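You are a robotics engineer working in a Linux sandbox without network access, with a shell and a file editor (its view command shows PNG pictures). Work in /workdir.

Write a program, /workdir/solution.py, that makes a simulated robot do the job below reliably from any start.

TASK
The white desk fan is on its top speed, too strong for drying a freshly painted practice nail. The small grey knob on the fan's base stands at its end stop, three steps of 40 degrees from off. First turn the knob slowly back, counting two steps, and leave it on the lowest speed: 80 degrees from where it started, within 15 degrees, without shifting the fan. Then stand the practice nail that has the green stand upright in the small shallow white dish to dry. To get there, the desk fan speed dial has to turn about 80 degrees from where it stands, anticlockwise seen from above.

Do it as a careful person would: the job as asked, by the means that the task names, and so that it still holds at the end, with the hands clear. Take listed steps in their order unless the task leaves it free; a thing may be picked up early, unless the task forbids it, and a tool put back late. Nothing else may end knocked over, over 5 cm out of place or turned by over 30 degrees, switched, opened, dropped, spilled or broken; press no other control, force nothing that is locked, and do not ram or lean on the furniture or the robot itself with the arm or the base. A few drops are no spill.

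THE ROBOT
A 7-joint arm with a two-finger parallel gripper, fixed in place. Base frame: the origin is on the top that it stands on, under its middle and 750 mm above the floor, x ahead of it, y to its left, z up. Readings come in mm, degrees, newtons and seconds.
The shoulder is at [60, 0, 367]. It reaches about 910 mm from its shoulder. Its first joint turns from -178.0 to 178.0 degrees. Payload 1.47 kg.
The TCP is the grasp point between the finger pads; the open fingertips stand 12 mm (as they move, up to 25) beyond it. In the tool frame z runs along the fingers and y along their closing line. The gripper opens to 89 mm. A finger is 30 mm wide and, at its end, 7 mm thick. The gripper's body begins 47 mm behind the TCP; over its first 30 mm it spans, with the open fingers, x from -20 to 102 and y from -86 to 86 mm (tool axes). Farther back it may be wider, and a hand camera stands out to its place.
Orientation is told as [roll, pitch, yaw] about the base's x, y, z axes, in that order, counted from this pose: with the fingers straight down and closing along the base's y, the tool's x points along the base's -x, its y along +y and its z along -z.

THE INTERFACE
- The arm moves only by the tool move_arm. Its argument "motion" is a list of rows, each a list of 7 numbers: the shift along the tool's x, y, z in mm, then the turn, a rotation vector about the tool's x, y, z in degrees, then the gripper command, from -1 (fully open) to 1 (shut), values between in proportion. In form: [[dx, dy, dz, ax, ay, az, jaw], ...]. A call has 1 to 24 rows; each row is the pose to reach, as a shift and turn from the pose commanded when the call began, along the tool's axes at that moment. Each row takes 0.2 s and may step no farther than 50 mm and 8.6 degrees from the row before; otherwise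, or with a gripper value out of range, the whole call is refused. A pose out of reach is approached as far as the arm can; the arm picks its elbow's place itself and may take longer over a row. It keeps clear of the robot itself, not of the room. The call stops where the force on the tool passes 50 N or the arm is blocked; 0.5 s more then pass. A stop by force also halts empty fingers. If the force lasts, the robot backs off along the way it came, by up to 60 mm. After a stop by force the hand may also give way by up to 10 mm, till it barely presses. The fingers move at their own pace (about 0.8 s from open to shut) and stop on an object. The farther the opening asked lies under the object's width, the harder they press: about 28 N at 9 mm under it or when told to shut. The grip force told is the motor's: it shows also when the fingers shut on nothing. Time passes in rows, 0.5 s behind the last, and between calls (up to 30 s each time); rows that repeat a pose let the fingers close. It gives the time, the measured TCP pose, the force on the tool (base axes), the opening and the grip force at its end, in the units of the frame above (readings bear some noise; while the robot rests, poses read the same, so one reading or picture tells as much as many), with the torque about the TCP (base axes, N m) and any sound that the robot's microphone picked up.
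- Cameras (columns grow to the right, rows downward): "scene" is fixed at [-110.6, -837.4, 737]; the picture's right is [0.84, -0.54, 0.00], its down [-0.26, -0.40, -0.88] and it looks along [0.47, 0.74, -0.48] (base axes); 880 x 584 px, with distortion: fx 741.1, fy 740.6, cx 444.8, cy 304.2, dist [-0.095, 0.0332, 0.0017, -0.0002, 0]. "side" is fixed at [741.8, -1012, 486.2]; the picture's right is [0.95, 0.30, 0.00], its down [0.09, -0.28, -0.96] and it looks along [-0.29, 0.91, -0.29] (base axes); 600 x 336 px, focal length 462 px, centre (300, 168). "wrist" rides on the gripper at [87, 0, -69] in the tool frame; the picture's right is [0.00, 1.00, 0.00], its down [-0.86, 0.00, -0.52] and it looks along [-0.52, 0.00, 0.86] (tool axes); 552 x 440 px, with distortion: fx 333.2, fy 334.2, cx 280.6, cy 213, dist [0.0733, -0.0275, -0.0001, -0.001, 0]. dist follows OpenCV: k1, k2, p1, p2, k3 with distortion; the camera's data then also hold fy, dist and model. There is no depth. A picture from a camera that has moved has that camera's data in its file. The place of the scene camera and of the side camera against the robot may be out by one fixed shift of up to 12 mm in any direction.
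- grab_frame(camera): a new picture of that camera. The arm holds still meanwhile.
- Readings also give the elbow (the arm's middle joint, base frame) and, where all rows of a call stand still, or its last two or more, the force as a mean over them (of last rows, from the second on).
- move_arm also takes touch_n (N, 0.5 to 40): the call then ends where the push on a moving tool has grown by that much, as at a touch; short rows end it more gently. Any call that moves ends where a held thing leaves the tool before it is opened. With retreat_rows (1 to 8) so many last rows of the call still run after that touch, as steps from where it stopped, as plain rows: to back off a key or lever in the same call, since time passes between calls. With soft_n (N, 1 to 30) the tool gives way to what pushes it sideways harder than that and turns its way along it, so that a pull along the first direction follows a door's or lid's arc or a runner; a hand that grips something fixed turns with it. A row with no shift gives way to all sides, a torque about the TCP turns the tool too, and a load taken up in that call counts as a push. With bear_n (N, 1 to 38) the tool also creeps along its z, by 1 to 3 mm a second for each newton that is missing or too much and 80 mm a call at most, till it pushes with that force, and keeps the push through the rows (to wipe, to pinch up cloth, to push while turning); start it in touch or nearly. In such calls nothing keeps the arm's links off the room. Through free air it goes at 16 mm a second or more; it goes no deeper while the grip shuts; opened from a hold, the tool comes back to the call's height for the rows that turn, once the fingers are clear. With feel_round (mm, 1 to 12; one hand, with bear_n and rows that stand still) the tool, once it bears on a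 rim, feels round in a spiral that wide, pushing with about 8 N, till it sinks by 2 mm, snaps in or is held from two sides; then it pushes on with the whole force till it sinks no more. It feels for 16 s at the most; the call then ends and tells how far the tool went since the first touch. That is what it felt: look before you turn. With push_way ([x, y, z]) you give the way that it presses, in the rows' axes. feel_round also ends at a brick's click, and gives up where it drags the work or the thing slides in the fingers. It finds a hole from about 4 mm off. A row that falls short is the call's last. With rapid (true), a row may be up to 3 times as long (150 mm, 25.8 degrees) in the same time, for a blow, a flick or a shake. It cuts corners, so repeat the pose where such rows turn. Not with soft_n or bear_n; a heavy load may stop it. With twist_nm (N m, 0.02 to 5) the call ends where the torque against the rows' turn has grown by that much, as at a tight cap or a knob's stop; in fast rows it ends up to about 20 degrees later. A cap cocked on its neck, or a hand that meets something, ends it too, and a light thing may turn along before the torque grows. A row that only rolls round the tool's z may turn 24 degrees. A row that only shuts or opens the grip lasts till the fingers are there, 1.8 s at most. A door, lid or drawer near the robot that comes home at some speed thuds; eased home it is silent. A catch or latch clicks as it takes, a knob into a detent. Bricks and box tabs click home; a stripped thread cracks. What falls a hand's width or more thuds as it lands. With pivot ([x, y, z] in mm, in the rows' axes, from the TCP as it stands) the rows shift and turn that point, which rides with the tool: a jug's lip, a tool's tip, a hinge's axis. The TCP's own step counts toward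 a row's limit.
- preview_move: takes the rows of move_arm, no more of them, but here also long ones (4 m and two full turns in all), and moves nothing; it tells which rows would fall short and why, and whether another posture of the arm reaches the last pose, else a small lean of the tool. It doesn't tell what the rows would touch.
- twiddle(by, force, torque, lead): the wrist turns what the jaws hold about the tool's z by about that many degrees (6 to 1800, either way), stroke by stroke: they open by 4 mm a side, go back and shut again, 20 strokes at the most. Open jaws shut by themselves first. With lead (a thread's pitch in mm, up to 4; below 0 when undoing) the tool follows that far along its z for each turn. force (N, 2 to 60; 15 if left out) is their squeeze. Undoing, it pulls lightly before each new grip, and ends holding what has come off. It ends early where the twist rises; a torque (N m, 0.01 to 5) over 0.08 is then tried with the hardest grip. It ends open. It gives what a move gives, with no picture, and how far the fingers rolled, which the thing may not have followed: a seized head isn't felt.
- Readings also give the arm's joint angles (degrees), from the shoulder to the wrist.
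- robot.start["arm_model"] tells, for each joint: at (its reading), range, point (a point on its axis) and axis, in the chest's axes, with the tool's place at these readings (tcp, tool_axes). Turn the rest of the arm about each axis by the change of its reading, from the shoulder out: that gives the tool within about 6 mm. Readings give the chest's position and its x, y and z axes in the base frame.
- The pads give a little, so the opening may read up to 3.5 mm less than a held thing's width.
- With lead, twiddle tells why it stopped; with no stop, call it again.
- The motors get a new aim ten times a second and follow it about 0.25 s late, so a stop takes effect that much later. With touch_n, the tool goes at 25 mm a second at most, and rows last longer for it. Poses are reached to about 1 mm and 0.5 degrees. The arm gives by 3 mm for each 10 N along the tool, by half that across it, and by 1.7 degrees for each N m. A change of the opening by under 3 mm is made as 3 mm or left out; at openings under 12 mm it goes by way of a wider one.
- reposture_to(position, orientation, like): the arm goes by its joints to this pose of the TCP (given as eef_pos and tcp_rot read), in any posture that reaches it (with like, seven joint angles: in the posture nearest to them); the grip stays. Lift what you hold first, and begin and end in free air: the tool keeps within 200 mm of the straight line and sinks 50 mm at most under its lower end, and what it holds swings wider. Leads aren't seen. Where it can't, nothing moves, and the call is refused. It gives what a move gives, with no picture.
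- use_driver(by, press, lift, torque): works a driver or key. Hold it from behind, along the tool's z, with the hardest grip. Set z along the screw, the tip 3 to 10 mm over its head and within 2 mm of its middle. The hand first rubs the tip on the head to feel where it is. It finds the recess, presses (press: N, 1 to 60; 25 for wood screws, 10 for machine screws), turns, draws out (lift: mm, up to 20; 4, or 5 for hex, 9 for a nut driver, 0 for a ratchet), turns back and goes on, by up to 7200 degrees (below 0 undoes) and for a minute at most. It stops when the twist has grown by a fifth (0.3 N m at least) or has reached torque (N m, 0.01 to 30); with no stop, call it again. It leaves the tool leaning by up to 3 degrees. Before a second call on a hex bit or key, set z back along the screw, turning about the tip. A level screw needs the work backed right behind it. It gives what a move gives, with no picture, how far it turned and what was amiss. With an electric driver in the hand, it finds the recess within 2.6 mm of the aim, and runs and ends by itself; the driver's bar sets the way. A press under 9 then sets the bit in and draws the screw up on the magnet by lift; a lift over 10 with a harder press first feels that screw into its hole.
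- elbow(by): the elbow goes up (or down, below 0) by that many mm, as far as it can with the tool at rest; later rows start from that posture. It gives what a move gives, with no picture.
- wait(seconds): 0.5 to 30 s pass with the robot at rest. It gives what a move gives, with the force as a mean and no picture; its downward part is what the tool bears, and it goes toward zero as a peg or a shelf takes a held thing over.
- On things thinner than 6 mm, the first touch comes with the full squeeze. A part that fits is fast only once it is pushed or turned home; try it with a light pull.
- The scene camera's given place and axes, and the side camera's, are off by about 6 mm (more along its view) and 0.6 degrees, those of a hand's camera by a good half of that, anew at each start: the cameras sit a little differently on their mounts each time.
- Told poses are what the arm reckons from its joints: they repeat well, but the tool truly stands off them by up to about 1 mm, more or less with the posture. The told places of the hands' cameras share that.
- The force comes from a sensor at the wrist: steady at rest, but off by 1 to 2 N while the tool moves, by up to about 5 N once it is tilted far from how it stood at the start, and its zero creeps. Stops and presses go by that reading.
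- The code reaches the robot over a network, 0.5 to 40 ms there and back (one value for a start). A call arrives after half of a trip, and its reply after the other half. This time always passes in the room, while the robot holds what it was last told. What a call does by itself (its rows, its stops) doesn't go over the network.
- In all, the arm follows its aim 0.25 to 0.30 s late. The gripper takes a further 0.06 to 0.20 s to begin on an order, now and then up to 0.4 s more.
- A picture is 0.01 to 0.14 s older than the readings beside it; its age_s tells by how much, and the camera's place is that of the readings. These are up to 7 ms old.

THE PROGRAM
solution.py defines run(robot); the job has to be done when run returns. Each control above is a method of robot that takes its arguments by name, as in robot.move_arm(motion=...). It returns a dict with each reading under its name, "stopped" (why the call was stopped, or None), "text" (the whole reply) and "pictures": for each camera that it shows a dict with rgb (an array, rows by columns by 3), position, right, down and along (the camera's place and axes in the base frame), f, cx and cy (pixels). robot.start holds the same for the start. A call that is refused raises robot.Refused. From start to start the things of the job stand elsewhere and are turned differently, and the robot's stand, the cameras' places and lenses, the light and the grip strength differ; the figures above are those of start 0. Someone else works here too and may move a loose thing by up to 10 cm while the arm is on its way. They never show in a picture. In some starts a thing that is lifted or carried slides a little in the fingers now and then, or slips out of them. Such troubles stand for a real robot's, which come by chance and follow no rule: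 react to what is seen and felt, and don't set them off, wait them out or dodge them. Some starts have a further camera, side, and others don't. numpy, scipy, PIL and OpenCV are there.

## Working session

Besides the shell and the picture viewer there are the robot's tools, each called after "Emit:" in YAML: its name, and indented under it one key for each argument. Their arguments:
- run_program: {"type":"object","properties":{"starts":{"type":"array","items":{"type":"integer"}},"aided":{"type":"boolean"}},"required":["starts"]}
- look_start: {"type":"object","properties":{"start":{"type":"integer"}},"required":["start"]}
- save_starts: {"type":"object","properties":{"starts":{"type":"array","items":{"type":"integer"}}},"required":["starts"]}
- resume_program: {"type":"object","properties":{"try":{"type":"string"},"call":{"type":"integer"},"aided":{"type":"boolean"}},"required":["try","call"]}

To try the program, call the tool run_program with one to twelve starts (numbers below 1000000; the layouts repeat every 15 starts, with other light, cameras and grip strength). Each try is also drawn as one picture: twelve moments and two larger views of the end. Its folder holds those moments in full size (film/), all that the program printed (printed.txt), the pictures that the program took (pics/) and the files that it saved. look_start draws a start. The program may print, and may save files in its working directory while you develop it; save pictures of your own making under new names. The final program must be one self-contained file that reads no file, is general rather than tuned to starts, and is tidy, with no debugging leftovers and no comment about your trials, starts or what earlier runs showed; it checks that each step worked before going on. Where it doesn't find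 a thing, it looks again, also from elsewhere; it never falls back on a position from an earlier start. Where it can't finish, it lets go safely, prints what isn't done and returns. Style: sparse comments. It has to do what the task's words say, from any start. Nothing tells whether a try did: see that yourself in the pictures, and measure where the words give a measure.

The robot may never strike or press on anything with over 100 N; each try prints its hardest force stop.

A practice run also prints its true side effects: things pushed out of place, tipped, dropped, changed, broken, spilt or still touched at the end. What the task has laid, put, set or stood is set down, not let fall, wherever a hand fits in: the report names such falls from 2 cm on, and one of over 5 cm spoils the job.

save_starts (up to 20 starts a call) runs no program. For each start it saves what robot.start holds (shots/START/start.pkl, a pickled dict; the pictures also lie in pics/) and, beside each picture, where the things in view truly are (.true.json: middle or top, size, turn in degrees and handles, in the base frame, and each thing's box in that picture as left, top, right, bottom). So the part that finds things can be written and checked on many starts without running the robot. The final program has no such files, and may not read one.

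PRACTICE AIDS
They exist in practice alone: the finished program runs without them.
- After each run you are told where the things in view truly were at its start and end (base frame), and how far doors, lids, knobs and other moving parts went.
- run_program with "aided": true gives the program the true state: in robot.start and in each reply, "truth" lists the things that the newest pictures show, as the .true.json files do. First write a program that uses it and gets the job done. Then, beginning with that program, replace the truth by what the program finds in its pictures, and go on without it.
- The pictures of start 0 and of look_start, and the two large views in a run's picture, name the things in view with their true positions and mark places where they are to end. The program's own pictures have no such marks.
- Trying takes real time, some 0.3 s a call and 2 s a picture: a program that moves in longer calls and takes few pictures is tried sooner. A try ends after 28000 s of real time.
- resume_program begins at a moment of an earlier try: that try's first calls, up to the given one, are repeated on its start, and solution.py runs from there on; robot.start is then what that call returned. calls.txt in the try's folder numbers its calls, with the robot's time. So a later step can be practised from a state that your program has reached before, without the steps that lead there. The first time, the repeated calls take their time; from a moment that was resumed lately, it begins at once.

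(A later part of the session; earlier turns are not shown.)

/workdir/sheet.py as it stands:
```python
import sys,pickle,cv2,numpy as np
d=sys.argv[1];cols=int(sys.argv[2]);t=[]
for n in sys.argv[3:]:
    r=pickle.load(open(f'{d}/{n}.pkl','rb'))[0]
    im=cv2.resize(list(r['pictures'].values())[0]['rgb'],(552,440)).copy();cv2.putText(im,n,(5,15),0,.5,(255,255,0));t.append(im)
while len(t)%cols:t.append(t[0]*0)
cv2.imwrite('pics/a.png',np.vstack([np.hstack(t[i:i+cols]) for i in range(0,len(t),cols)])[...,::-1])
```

View /workdir/pics/a.png

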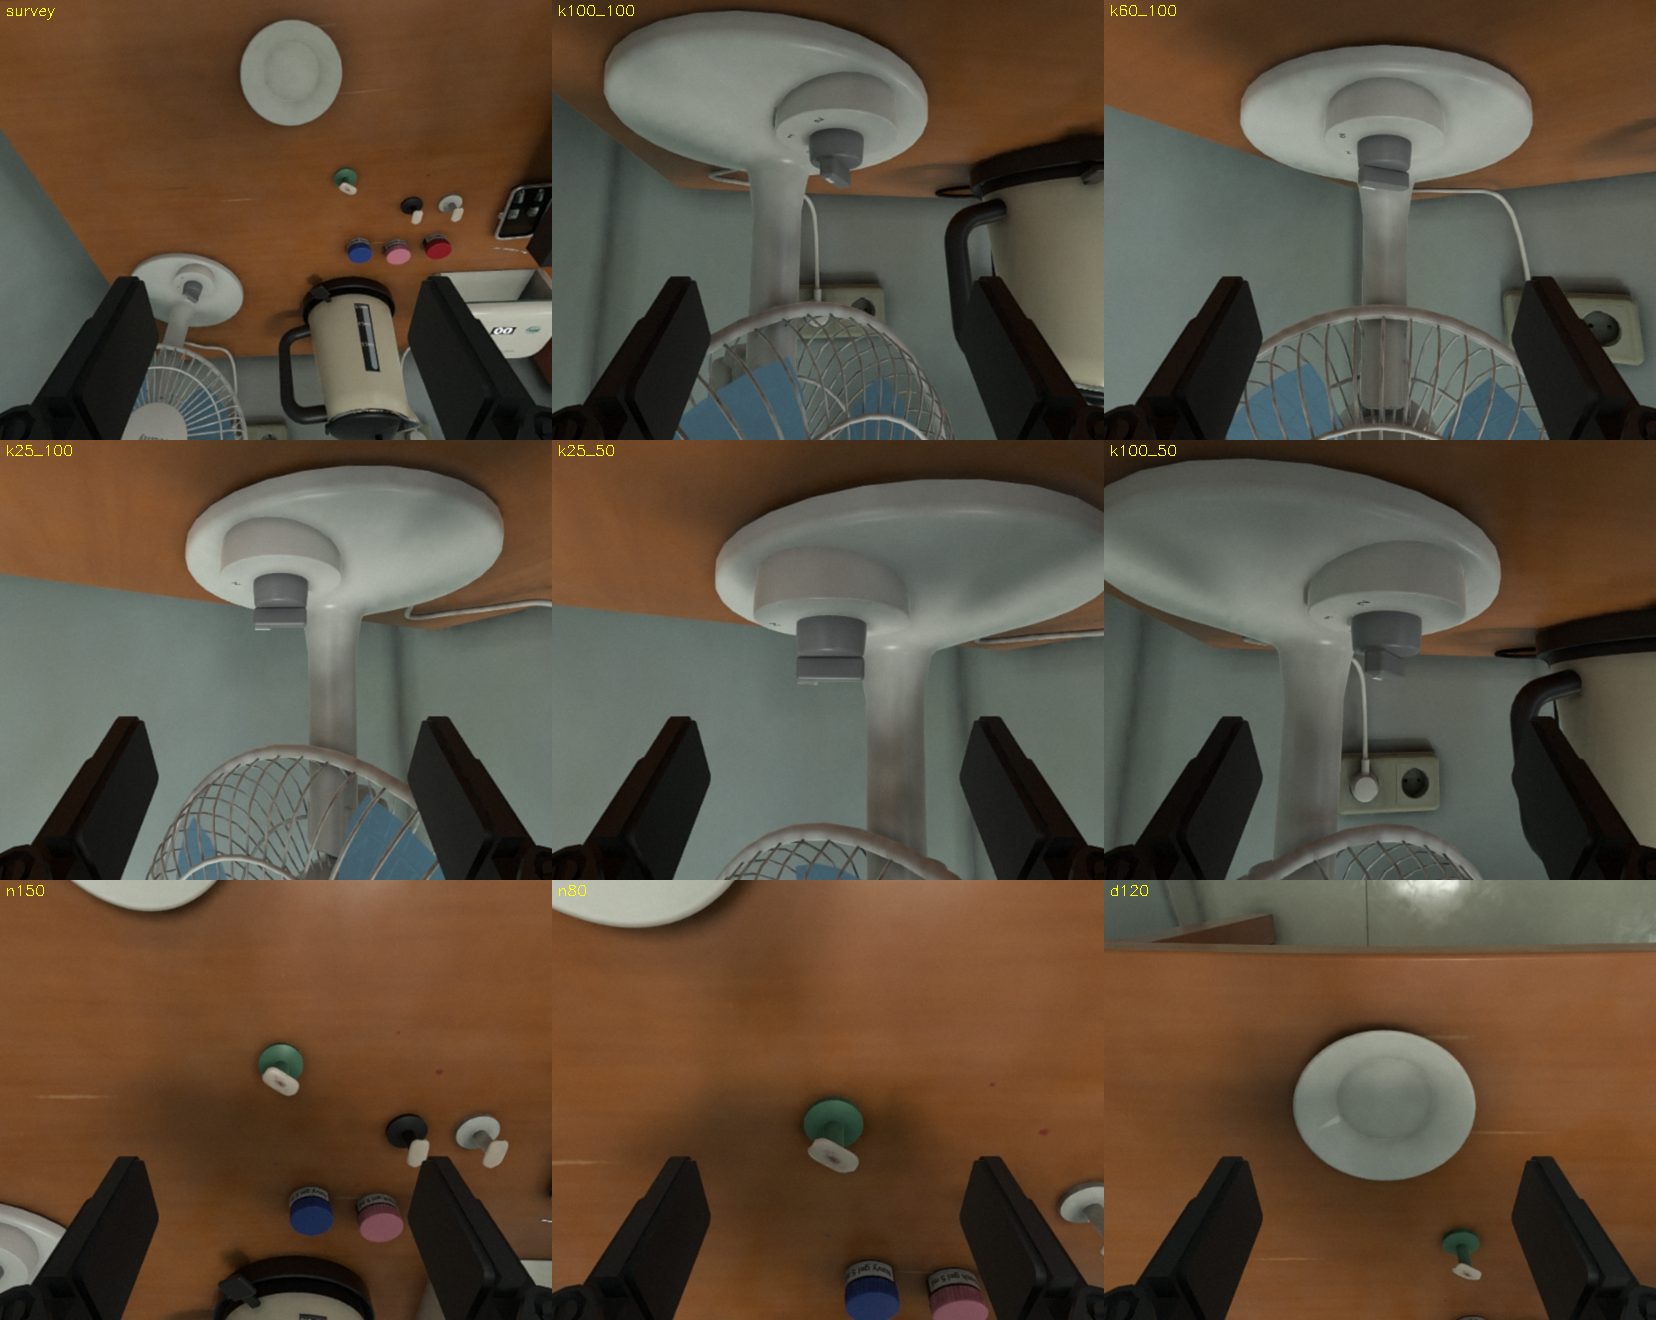

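```bash
cd /workdir; cat > lib0.py <<'E'
import pickle
import numpy as np
from scipy.spatial.transform import Rotation as Rot
np.set_printoptions(precision=2,suppress=True,linewidth=200)
DOWN=np.diag([-1.,1,-1])
def att(yaw,tilt=0):
    return Rot.from_euler('xyz',[0,-tilt,yaw],degrees=True).as_matrix()@DOWN
class Arm:
    def __init__(s,robot):
        s.robot=robot;s.r=robot.start;s.jaw=-1;s.n=0;s.cp=s.p;s.cR=s.R
    @property
    def p(s): return np.array(s.r['eef_pos'],float)
    @property
    def R(s): return Rot.from_euler('xyz',s.r['tcp_rot'],degrees=True).as_matrix()@DOWN
    def say(s,tag=''):
        r=s.r
        ex={k:v for k,v in r.items() if k not in ('stopped','text','t','eef_pos','tcp_rot','ft_force','moment','width','gripper_force','joint angles','elbow',"joints allow a turn about the tool's z of",'chest position','chest axes','truth','pictures','mean force')}
        print(tag,(r['stopped'] or '')[:40],r['t'],r['eef_pos'],'err',s.p-s.cp,Rot.from_matrix(s.R@s.cR.T).as_rotvec(degrees=True),'F',r.get('mean force',r['ft_force']),r['moment'],r['width'],r['gripper_force'],np.round(r['joint angles']).astype(int),ex)
    def home(s,P,yaw,tilt,like):
        s.r=s.robot.reposture_to(position=list(P),orientation=[0,-tilt,yaw],like=like);s.cp=np.array(P,float);s.cR=att(yaw,tilt)
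    def path(s,poses,**kw):
        for i in range(0,len(poses),24):
            p,R=s.cp,s.cR
            rows=[[*map(float,R.T@(P-p)),*map(float,Rot.from_matrix(R.T@Q).as_rotvec(degrees=True)),s.jaw] for P,Q in poses[i:i+24]]
            s.r=s.robot.move_arm(motion=rows,**kw)
            s.cp,s.cR=poses[i:i+24][-1]
            if s.r['stopped']:
                d=s.cp-p
                s.cp=p+d*((s.p-p)@d)/max(d@d,1e-9)
                return False
        return True
    def go(s,P,Q=None,mm=35,deg=7,**kw):
        p,R=s.cp,s.cR;Q=R if Q is None else Q;P=np.array(P,float)
        v=Rot.from_matrix(R.T@Q).as_rotvec()
        n=max(1,int(np.ceil(max(np.linalg.norm(P-p)/mm,np.degrees(np.linalg.norm(v))/deg))))
        return s.path([(p+(P-p)*t,R@Rot.from_rotvec(v*t).as_matrix()) for t in np.arange(1,n+1)/n],**kw)
    def grip(s,w):
        s.jaw=float(np.clip(1-2*w/89,-1,1));s.r=s.robot.move_arm(motion=[[0,0,0,0,0,0,s.jaw]])
    def wait(s,t=.5): s.r=s.robot.wait(seconds=t)
    def snap(s,tag,cam='wrist'):
        r=s.robot.grab_frame(camera=cam)
        pickle.dump((r,s.r),open(f'{tag}.pkl','wb'))
        return r
    def tr(s,*keys):
        for t in s.r['truth']:
            if any(t['name'].endswith(k) for k in keys): print('     ',t['name'][-12:],t['centre'],t.get('now'),t.get('yaw'),t.get('tilt'))
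E
cat > exp.py <<'E'
def run(robot):
    a=Arm(robot)
    T={t['name']:t for t in robot.start['truth']}
    K=np.array(T['desk fan speed dial']['pivot']);N=np.array(T['practice nail on a green stand']['centre']);D=np.array(T['trinket dish']['centre'])
    a.go([*a.p[:2],max(a.p[2],320)]);a.say('up')
    a.home([450,-60,340],85,10,[40,-20,-45,130,-20,60,105]);a.say('home')
    r=a.snap('survey')
    def view(y):
        u=np.array([np.cos(np.radians(y)),np.sin(np.radians(y)),0])
        a.go(K*[1,1,0]-u*115+[0,0,170],att(y,10));a.say(f'view {y}')
    for y in (100,60,25):
        view(y);a.snap(f'k{y}')
    def pose(y,back=0):
        R=att(y,50);return K+[0,0,2.5]-15*R[:,0]-(25+back)*R[:,2],R
    a.grip(48)
    a.go(*pose(25,60));a.say('pre');a.go(*pose(25),mm=6,touch_n=4);a.say('at');a.wait();a.say('w');a.snap('at');a.snap('at_s','scene')
    a.grip(30);a.say('g30');a.grip(15);a.say('grip');a.wait();a.say('w')
    for y in range(25,105,10):
        a.path([pose(y+d) for d in (2,4,6,8,10,10,10)]);a.say(f'turn {y+10}');a.tr('dial','fan')
    a.snap('end');a.snap('end_s','scene');a.tr('dial','fan')
    a.grip(48);a.say('open');a.go(*pose(105,60));a.say('back')
    view(100);a.snap('e100');view(60);a.snap('e60');a.tr('dial','fan')
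    R=att(90)
    a.go([N[0],N[1],120],R);a.snap('n120');a.grip(46)
    a.go([N[0],N[1],35]);a.say('over');a.go([N[0],N[1],15],mm=2,touch_n=3);a.say('touch');z=a.p[2]
    a.go([N[0],N[1],z+2.2]);a.say('up2');a.snap('n_at');a.grip(20);a.say('grip');a.snap('n_grip')
    a.go([N[0],N[1],z+40],mm=8);a.say('lift');a.snap('n_lift');a.tr('green stand')
    a.go([D[0],D[1],z+40],mm=15);a.say('carry');a.snap('n_over');a.tr('green stand')
    a.go([D[0],D[1],z],mm=2,touch_n=3);a.say('down');a.snap('n_down');a.tr('green stand')
    a.grip(40);a.say('open');a.go([D[0],D[1],120],mm=10);a.snap('n_end');a.tr('green stand','dish')
E
cat lib0.py exp.py > solution.py
```

```text
(no output)
```

Emit:
run_program:
  starts: [2]
  aided: true

```text
start 2: the program ran to its end; ended at 67 s after 53 calls; force stops 0; side effects: none; picture: runs/003_start2/film.png
truly, at the start (base frame, mm): desk fan speed dial middle [685.0, 303.0, 48.0], turned to 120.0 degrees (shut 0.0, open 120.0); practice nail on a green stand middle [452.0, 185.0, 16.0], turned -139.0 degrees; trinket dish middle [706.0, -74.0, 12.0], turned 3.0 degrees; practice nail on a black stand middle [325.0, 182.0, 16.0], turned 90.0 degrees; practice nail on a white stand middle [270.0, 182.0, 16.0], turned 90.0 degrees; blue gel pot lid middle [399.0, 265.0, 19.0], turned 14.0 degrees; pink gel pot lid middle [337.0, 273.0, 19.0], turned 2.0 degrees; kettle lid middle [415.0, 436.0, 215.0], turned to -0.0 degrees (shut 0.0, open 82.0); red gel pot lid middle [275.0, 265.0, 19.0], turned -10.0 degrees; blue gel pot middle [399.0, 265.0, 11.0], turned 14.0 degrees; pink gel pot middle [337.0, 273.0, 11.0], turned 2.0 degrees; red gel pot middle [275.0, 265.0, 11.0], turned -10.0 degrees; blue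 case clasp button middle [194.0, 208.0, 8.0], slid to -0.0 (shut 0.0, open 2.0); kettle switch middle [467.0, 338.0, 38.0], turned to 0.0 degrees (shut 0.0, open 14.0); blue set large clipper elastic middle [176.0, 192.0, 6.0], slid to 2.4 (shut 0.0, open 6.0); blue set large nail clipper lever middle [176.0, 197.0, 7.0], turned to -0.0 degrees (shut 0.0, open 174.0)
truly, at the end (base frame, mm): desk fan speed dial middle [685.0, 302.0, 48.0], turned to 38.8 degrees (shut 0.0, open 120.0); practice nail on a green stand middle [706.0, -75.0, 24.0], turned -138.0 degrees; trinket dish middle [706.0, -74.0, 12.0], turned 3.0 degrees; desk fan vanes middle [701.0, 324.0, 266.0], turned to 174102.1 degrees (shut 0.0, open 180.0); desk fan middle [721.0, 361.0, 201.0], turned -30.0 degrees
truly, parts that move: desk fan speed dial turns from 0 (shut) to 120 (open) degrees: 120 at the start, 38.8 to 120 on the way, 38.8 at the end; kettle lid turns from 0 (shut) to 82 (open) degrees: -0 at the start, -0 to -0 on the way, -0 at the end; blue case clasp button slides from 0 (shut) to 2 (open) mm: -0 at the start, -0 to -0 on the way, -0 at the end; kettle switch turns from 0 (shut) to 14 (open) degrees: 0 at the start, 0 to 0 on the way, 0 at the end; blue set large clipper elastic slides from 0 (shut) to 6 (open) mm: 2.4 at the start, 2.4 to 2.4 on the way, 2.4 at the end; blue set large nail clipper lever turns from 0 (shut) to 174 (open) degrees: -0 at the start, -0 to -0 on the way, -0 at the end; desk fan vanes turns from 0 (shut) to 180 (open) degrees: 65037.5 at the start, 65037.5 to 174102 on the way, 174102 at the end
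48.0 0.1 [ 28  82 -44  49  96  89  55] {}
back  41.0 [699.8, 249.9, 104.9] err [0.44 0.48 0.27] [-0.1  -0.03  0.2 ] F [-0.7, -0.2, -0.2] [0.04, -0.05, -0.07] 48.0 0.0 [ 25  78 -45  50  93  93  55] {}
view 100  42.7 [705.0, 189.6, 170.1] err [ 0.03 -0.15  0.1 ] [ 0.12 -0.08 -0.12] F [-0.5, 0.3, -0.3] [-0.03, -0.07, -0.01] 48.0 0.0 [ 47  72 -70  66  74  85  66] {}
view 60  44.5 [628.4, 203.2, 170.6] err [ 0.9  -0.21  0.6 ] [ 0.26 -0.15 -0.2 ] F [-0.3, 0.1, -0.5] [0.0, -0.05, -0.01] 48.0 0.1 [ 72  67 -77  98  78  74  97] {}
      n speed dial [685.0, 302.0, 48.0] 38.8 None None
      desk fan [721.0, 361.0, 201.0] None -30.0 1
over  48.6 [453.2, 185.2, 34.8] err [ 1.2  0.2 -0.2] [-0.1  0.1  0.2] F [-0.1, 0.2, -0.5] [-0.03, 0.0, 0.01] 44.8 0.2 [ 95  71 -67 127  87  61  63] {}
touch stopped in row 8: the force on the tool  50.6 [452.7, 184.9, 23.6] err [ 0.7 -0.1  0. ] [-0.   0.1  0.2] F [-0.2, 0.3, 0.3] [-0.03, -0.02, 0.01] 44.8 0.0 [ 94  71 -66 126  88  60  63] {'stopped in row 8': "the force on the tool changed by as much as was asked; the commanded pose now lies on the row's line, as far along as the tool got"}
up2  51.3 [452.7, 185.0, 25.8] err [0.7 0.  0. ] [-0.1  0.1  0.2] F [-0.1, 0.2, -0.3] [-0.04, -0.01, 0.0] 44.8 0.2 [ 95  71 -66 126  88  60  63] {}
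grip  52.5 [452.7, 185.0, 25.8] err [0.7 0.  0. ] [-0.   0.1  0.2] F [-0.06, 0.25, -0.24] [-0.04, -0.02, 0.0] 31.6 28.2 [ 95  71 -66 126  88  60  63] {}
lift  54.0 [451.8, 184.5, 63.3] err [-0.2 -0.5 -0.3] [-0.   0.1  0.2] F [-0.1, 0.3, -0.3] [-0.05, -0.02, 0.0] 31.6 28.2 [ 97  67 -71 129  82  62  64] {}
       green stand [452.0, 185.0, 53.0] None -138.0 0
carry  60.2 [706.3, -74.2, 63.6] err [ 0.3 -0.2  0. ] [-0.1 -0.   0.2] F [-0.1, 0.4, -0.4] [-0.06, -0.02, 0.0] 31.6 27.8 [ 32  82 -70  73  76  74  53] {}
       green stand [706.0, -74.0, 53.0] None -138.0 0
down stopped in row 17: the force on the tool 64.1 [706.3, -74.7, 34.1] err [ 0.3 -0.7  0. ] [-0.   0.   0.2] F [0.1, 0.3, 0.3] [-0.06, 0.0, 0.0] 31.6 28.0 [ 31  84 -68  71  77  71  53] {'stopped in row 17': "the force on the tool changed by as much as was asked; the commanded pose now lies on the row's line, as far along as the tool got"}
       green stand [706.0, -75.0, 24.0] None -138.0 0
open  65.1 [706.2, -74.7, 33.9] err [ 0.2 -0.7 -0.2] [-0.   0.   0.2] F [-0.08, 0.35, -0.13] [-0.07, -0.02, 0.0] 39.6 0.0 [ 31  84 -68  71  77  71  53] {}
       green stand [706.0, -75.0, 24.0] None -138.0 0
      trinket dish [706.0, -74.0, 12.0] None 3.0 0
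```

```bash
cd /workdir; d=runs/003_start2; head -40 $d/printed.txt | cut -c1-240; python3 sheet.py $d 4 k100 k60 k25 at at_s end_s e100 e60 n_at n_grip n_over n_end
```

```text
up  0.8 [364.2, 125.6, 319.6] err [-0.7 -0.3 -0.4] [ 0.  -0.1  0. ] F [0.1, 0.1, -0.1] [-0.01, 0.01, 0.0] 88.8 0.1 [  56  -32  -30  144  -16   65 -143] {}
home  6.1 [450.0, -60.2, 339.6] err [ 0.  -0.2 -0.4] [-0.09  0.11  0.02] F [-0.2, 0.1, -0.2] [-0.01, -0.03, 0.0] 88.8 0.0 [ 43 -23 -51 129  -8  66  93] {}
view 100  9.2 [704.2, 190.0, 169.6] err [-0.77  0.25 -0.4 ] [0.1  0.02 0.  ] F [0.0, 0.0, -0.2] [0.01, 0.0, 0.0] 88.8 0.0 [ 34  55 -35  68  42  68  74] {}
view 60  11.1 [627.6, 203.2, 169.9] err [ 0.1  -0.21 -0.1 ] [-0.23 -0.21  0.05] F [-0.2, 0.1, -0.3] [0.0, -0.03, 0.0] 88.8 0.1 [ 56  42 -46 100  48  50 108] {}
view 25  12.8 [580.0, 254.1, 169.4] err [-0.77 -0.3  -0.6 ] [ 0.08 -0.18 -0.  ] F [0.0, 0.1, -0.2] [0.0, -0.01, 0.0] 88.8 0.2 [ 74  41 -54 109  49  43 149] {}
pre  16.0 [634.7, 280.8, 104.9] err [-0.03  1.24  0.27] [ 0.  -0.  -0.1] F [-0.2, -0.2, -0.5] [0.04, -0.09, 0.01] 47.6 0.0 [ 70  54 -44 106 151  22  63] {}
at  18.9 [676.6, 299.6, 66.0] err [ 0.22  0.62 -0.06] [-0.04  0.09 -0.2 ] F [-0.3, -0.2, -0.5] [0.04, -0.1, 0.0] 47.6 0.0 [ 63  64 -40  92 149  20  67] {}
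w  19.9 [676.5, 299.0, 66.0] err [ 0.12  0.02 -0.06] [-0.04  0.09 -0.2 ] F [-0.22, -0.22, -0.55] [0.04, -0.08, 0.0] 47.6 0.1 [ 63  64 -40  92 150  20  67] {}
g30  21.8 [676.0, 299.5, 66.1] err [-0.38  0.52  0.04] [ 0.25  0.23 -0.02] F [-0.54, 0.19, -0.47] [0.33, -0.05, 0.0] 31.2 16.4 [ 63  64 -40  92 149  20  67] {}
grip  22.5 [676.0, 299.4, 66.1] err [-0.38  0.42  0.04] [0.37 0.28 0.04] F [-0.19, 0.96, -0.55] [0.16, -0.16, 0.02] 31.2 27.8 [ 63  64 -40  92 149  20  67] {}
w  23.5 [676.0, 299.4, 66.1] err [-0.38  0.42  0.04] [0.43 0.31 0.01] F [-0.17, 2.05, -0.46] [0.19, -0.16, 0.03] 31.2 27.2 [ 63  64 -40  92 149  20  67] {}
turn 35  25.4 [676.9, 297.8, 66.2] err [-0.31  0.25  0.14] [0.37 0.26 0.04] F [0.08, 0.48, 0.09] [0.29, 0.27, 0.0] 31.2 28.0 [ 61  63 -40  96 142  32  65] {}
      n speed dial [685.0, 303.0, 48.0] 109.7 None None
      desk fan [721.0, 361.0, 201.0] None -30.0 1
turn 45  27.4 [678.0, 296.7, 66.2] err [-0.28  0.42  0.14] [ 0.32  0.32 -0.06] F [0.66, 1.18, -0.33] [0.34, -0.07, 0.01] 31.2 27.3 [ 57  62 -40  97 133  41  62] {}
      n speed dial [685.0, 303.0, 48.0] 99.7 None None
      desk fan [721.0, 361.0, 201.0] None -30.0 1
turn 55  29.3 [679.2, 295.7, 66.3] err [-0.35  0.49  0.24] [0.22 0.32 0.06] F [0.5, 1.6, 0.4] [0.28, 0.37, -0.04] 31.2 27.1 [ 54  63 -42  96 126  50  60] {}
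      n speed dial [685.0, 303.0, 48.0] 89.5 None None
      desk fan [721.0, 361.0, 201.0] None -30.0 1
turn 65  31.2 [680.6, 294.5, 66.2] err [-0.38  0.12  0.14] [ 0.26  0.31 -0.14] F [0.22, 2.16, 0.4] [0.1, 0.24, -0.03] 31.2 27.1 [ 50  64 -42  92 119  59  58] {}
      n speed dial [685.0, 303.0, 48.0] 79.6 None None
      desk fan [721.0, 361.0, 201.0] None -30.0 1
turn 75  33.1 [682.1, 294.1, 66.1] err [-0.44  0.29  0.04] [ 0.18  0.28 -0.02] F [0.68, 2.1, 0.07] [0.06, 0.24, -0.05] 31.2 27.5 [ 46  68 -44  86 112  68  56] {}
      n speed dial [685.0, 303.0, 48.0] 69.4 None None
      desk fan [721.0, 361.0, 201.0] None -30.0 1
turn 85  35.1 [683.7, 293.9, 66.2] err [-0.47  0.37  0.14] [-0.08  0.27  0.01] F [-0.34, 0.22, -0.05] [0.19, -0.07, -0.08] 31.2 26.9 [ 41  71 -44  78 106  75  55] {'heard': 'click'}
      n speed dial [685.0, 303.0, 48.0] 59.3 None None
      desk fan [721.0, 361.0, 201.0] None -30.0 1
turn 95  37.0 [685.7, 293.6, 66.2] err [-0.13  0.07  0.14] [-0.11  0.12 -0.05] F [-0.45, -0.17, 0.3] [0.12, -0.12, -0.08] 31.2 27.0 [ 36  76 -44  67 100  82  54] {}
      n speed dial [685.0, 303.0, 48.0] 49.3 None None
      desk fan [721.0, 361.0, 201.0] None -30.0 1
turn 105  38.9 [687.3, 294.0, 66.3] err [-0.16  0.19  0.24] [-0.1  -0.03  0.1 ] F [-3.5, -1.14, 0.91] [0.04, -0.06, -0.04] 31.2 27.0 [ 29  82 -44  50  96  89  55] {}
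      n speed dial [685.0, 303.0, 48.0] 39.1 None None
      desk fan [721.0, 361.0, 201.0] None -30.0 1
      n speed dial [685.0, 303.0, 48.0] 39.1 None None
      desk fan [721.0, 361.0, 201.0] None -30.0 1
open  40.1 [688.1, 293.8, 66.5] err [ 0.64 -0.01  0.44] [-0.1  -0.03  0.2 ] F [-1.43, -0.58, 0.07] [0.06, -0.05, -0.08] 48.0 0.1 [ 28  82 -44  49  96  89  55] {}
back  41.0 [699.8, 249.9, 104.9] err [0.44 0.48 0.27] [-0.1  -0.03  0.2 ] F [-0.7, -0.2, -0.2] [0.04, -0.05, -0.07] 48.0 0.0 [ 25  78 -45  50  93  93  55] {}
view 100  42.7 [705.0, 189.6, 170.1] err [ 0.03 -0.15  0.1 ] [ 0.12 -0.08 -0.12] F [-0.5, 0.3, -0.3] [-0.03, -0.07, -0.01] 48.0 0.0 [ 47  72 -70  66  74  85  66] {}
```

View /workdir/pics/a.png

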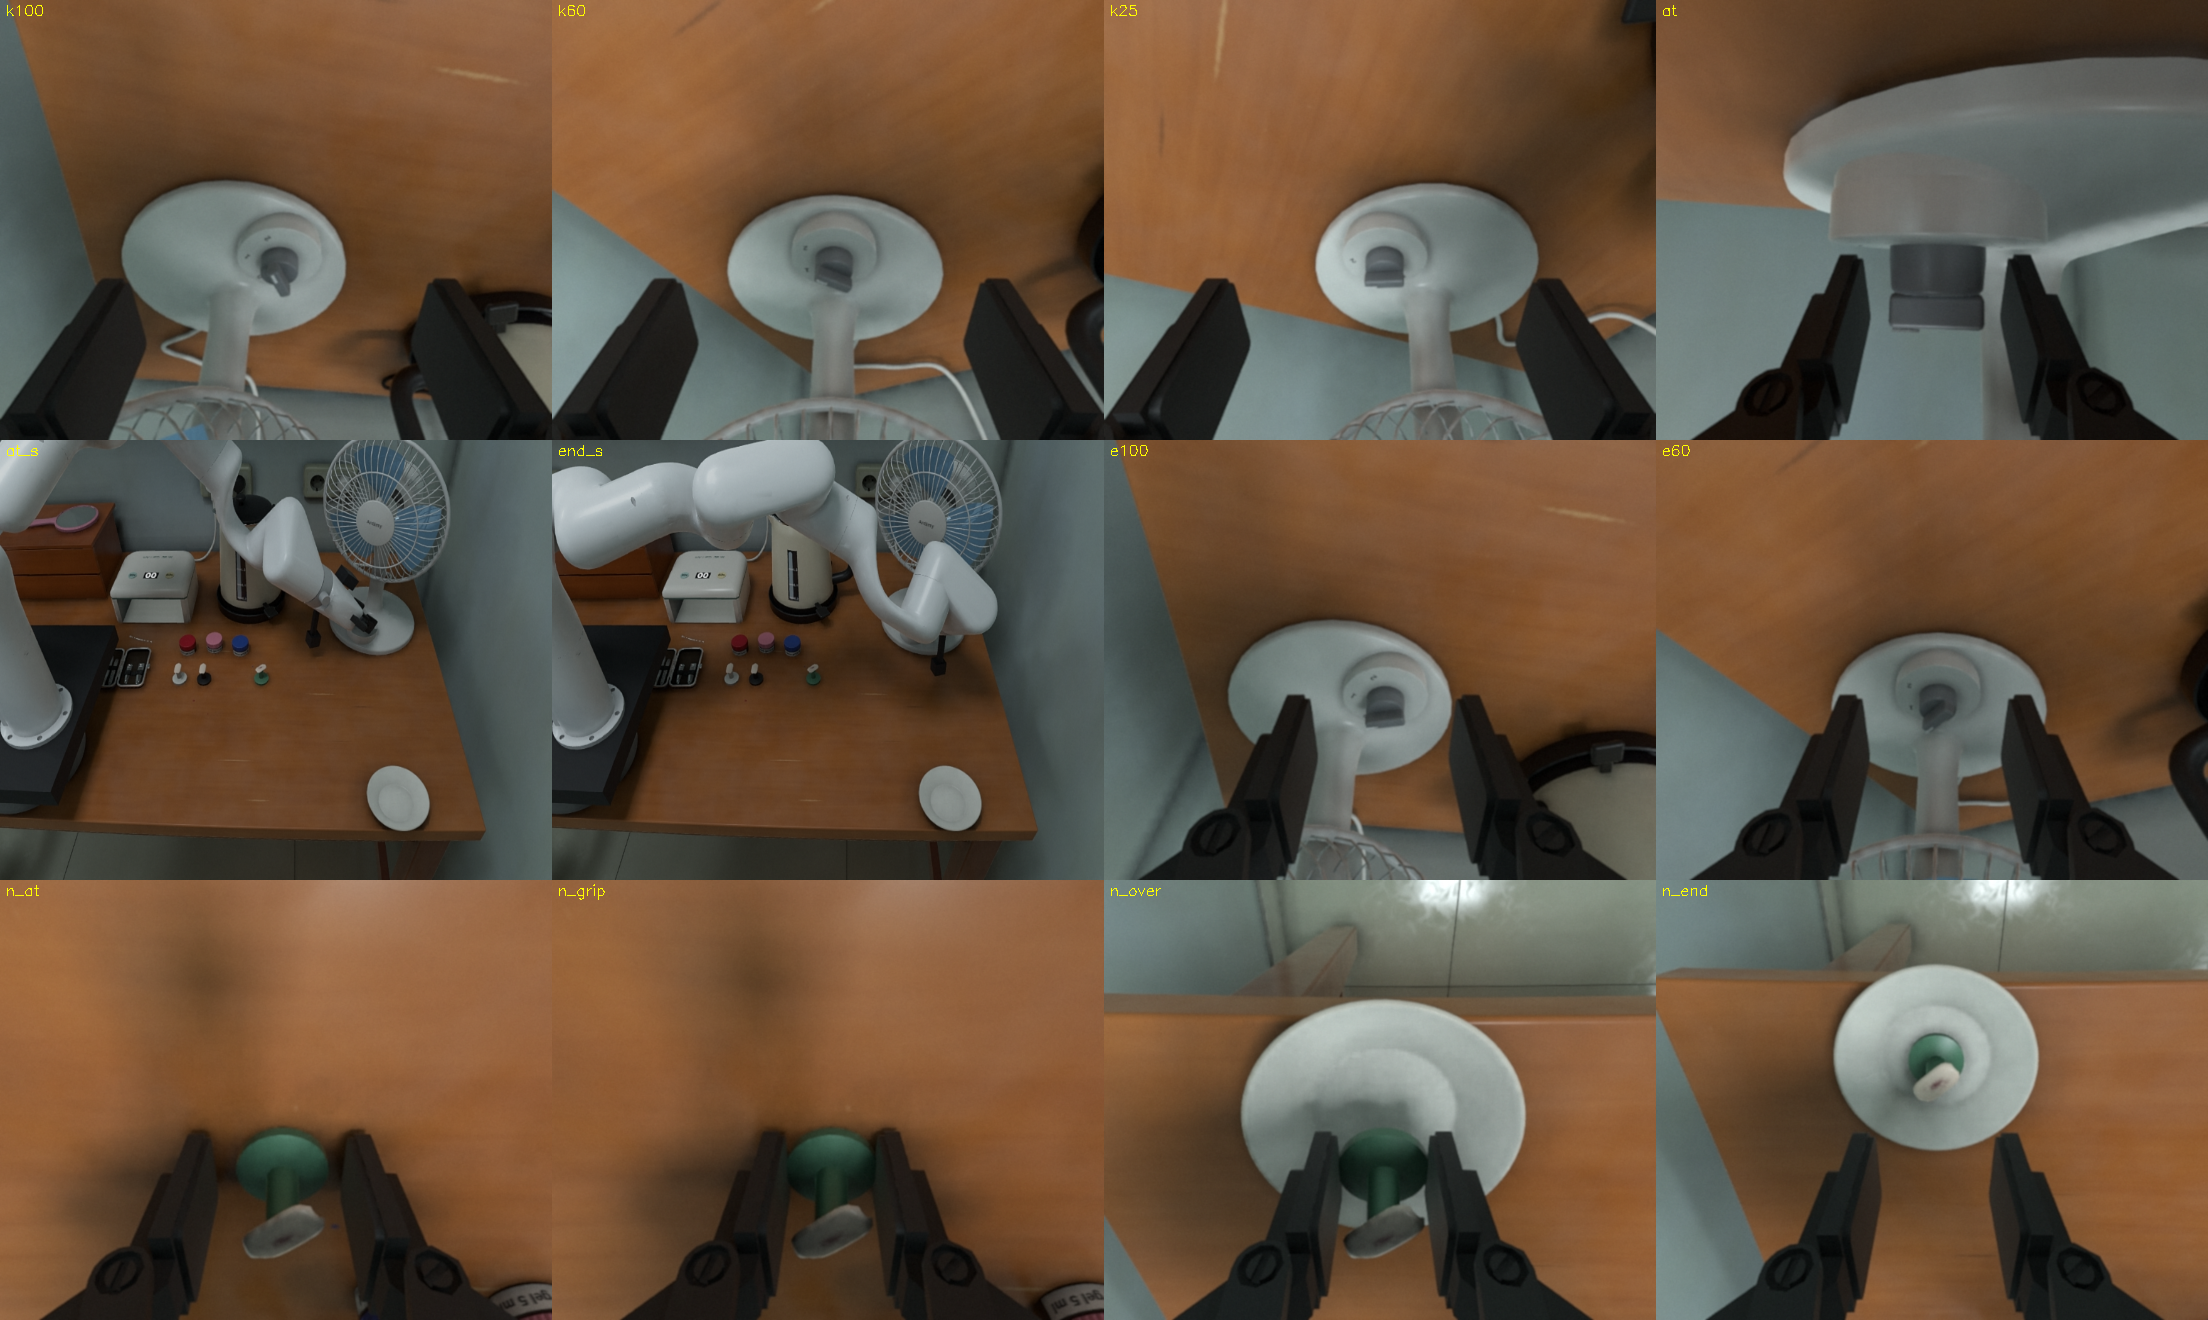

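```bash
cd /workdir; cat > exp.py <<'E'
def run(robot):
    a=Arm(robot)
    T={t['name']:t for t in robot.start['truth']}
    def true(k):
        for t in a.r['truth']: T[t['name']]=t
        return np.array([t for n,t in T.items() if n.endswith(k)][0]['centre'])
    def snap(tag,cam='wrist'):
        a.r['truth']=a.snap(tag,cam)['truth'];print(tag,a.r['t'],a.p,'K',true('dial'),'N',true('green stand'),T['practice nail on a green stand']['tilt'],'D',true('dish'),a.r['width'])
    a.go([*a.p[:2],max(a.p[2],320)])
    H=([460,-60,350],88,12,[35,-20,-42,130,-10,60,95])
    a.home(*H);snap('survey')
    K=true('dial')-[0,0,12]
    def view(y):
        u=np.array([np.cos(np.radians(y)),np.sin(np.radians(y)),0])
        a.go(K*[1,1,0]-u*115+[0,0,165],att(y,12))
    for y in (95,60,25):
        view(y);snap(f'k{y}')
    def pose(y,back=0):
        R=att(y,50);return K+[0,0,3]-15*R[:,0]-(25+back)*R[:,2],R
    a.grip(52)
    a.go(*pose(25,60));snap('pre');a.go(*pose(25),mm=6,touch_n=4);snap('at')
    a.grip(15);a.say('grip')
    for y in (25,65):
        a.path([pose(y+min(d,40)) for d in range(2,46,2)]);a.say(f'turn {y+40}')
    a.grip(52);a.go(*pose(105,60));a.grip(89)
    view(95);snap('e95');view(60);snap('e60')
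    a.go(H[0],att(H[1],H[2]));a.home(*H);snap('survey2')
    R=att(90)
    D=true('dish');a.go([D[0],D[1],170],R);snap('d170')
    N=true('green stand');a.go([N[0],N[1]+20,190],R);snap('n190')
    N=true('green stand');a.go([N[0],N[1],85],R);a.grip(46);snap('n85')
    N=true('green stand')
    a.go([N[0],N[1],85]);a.go([N[0],N[1],35],mm=10);a.go([N[0],N[1],15],mm=2,touch_n=3);z=a.p[2]
    a.go([N[0],N[1],z+2.0]);snap('n_at');a.grip(20);a.say('grip')
    a.go([N[0],N[1],z+34],mm=8);a.say('lift');snap('n_lift')
    for t in (.25,.5,.75,1):
        D=true('dish');P=N+(D-N)*t
        a.go([P[0],P[1],z+34],mm=15);print('carry',a.r['stopped'],a.r['t'],true('green stand')-a.p,T['practice nail on a green stand']['tilt'],a.r['width'],a.r.get('heard'))
    snap('n_over');D=true('dish');a.go([D[0],D[1],z+34],mm=15)
    a.go([D[0],D[1],z],mm=2,touch_n=3);a.say('down');snap('n_down')
    a.grip(42);a.go([D[0],D[1],120],mm=10);a.grip(89);snap('n_end')
E
cat lib0.py exp.py > solution.py
```

```text
(no output)
```

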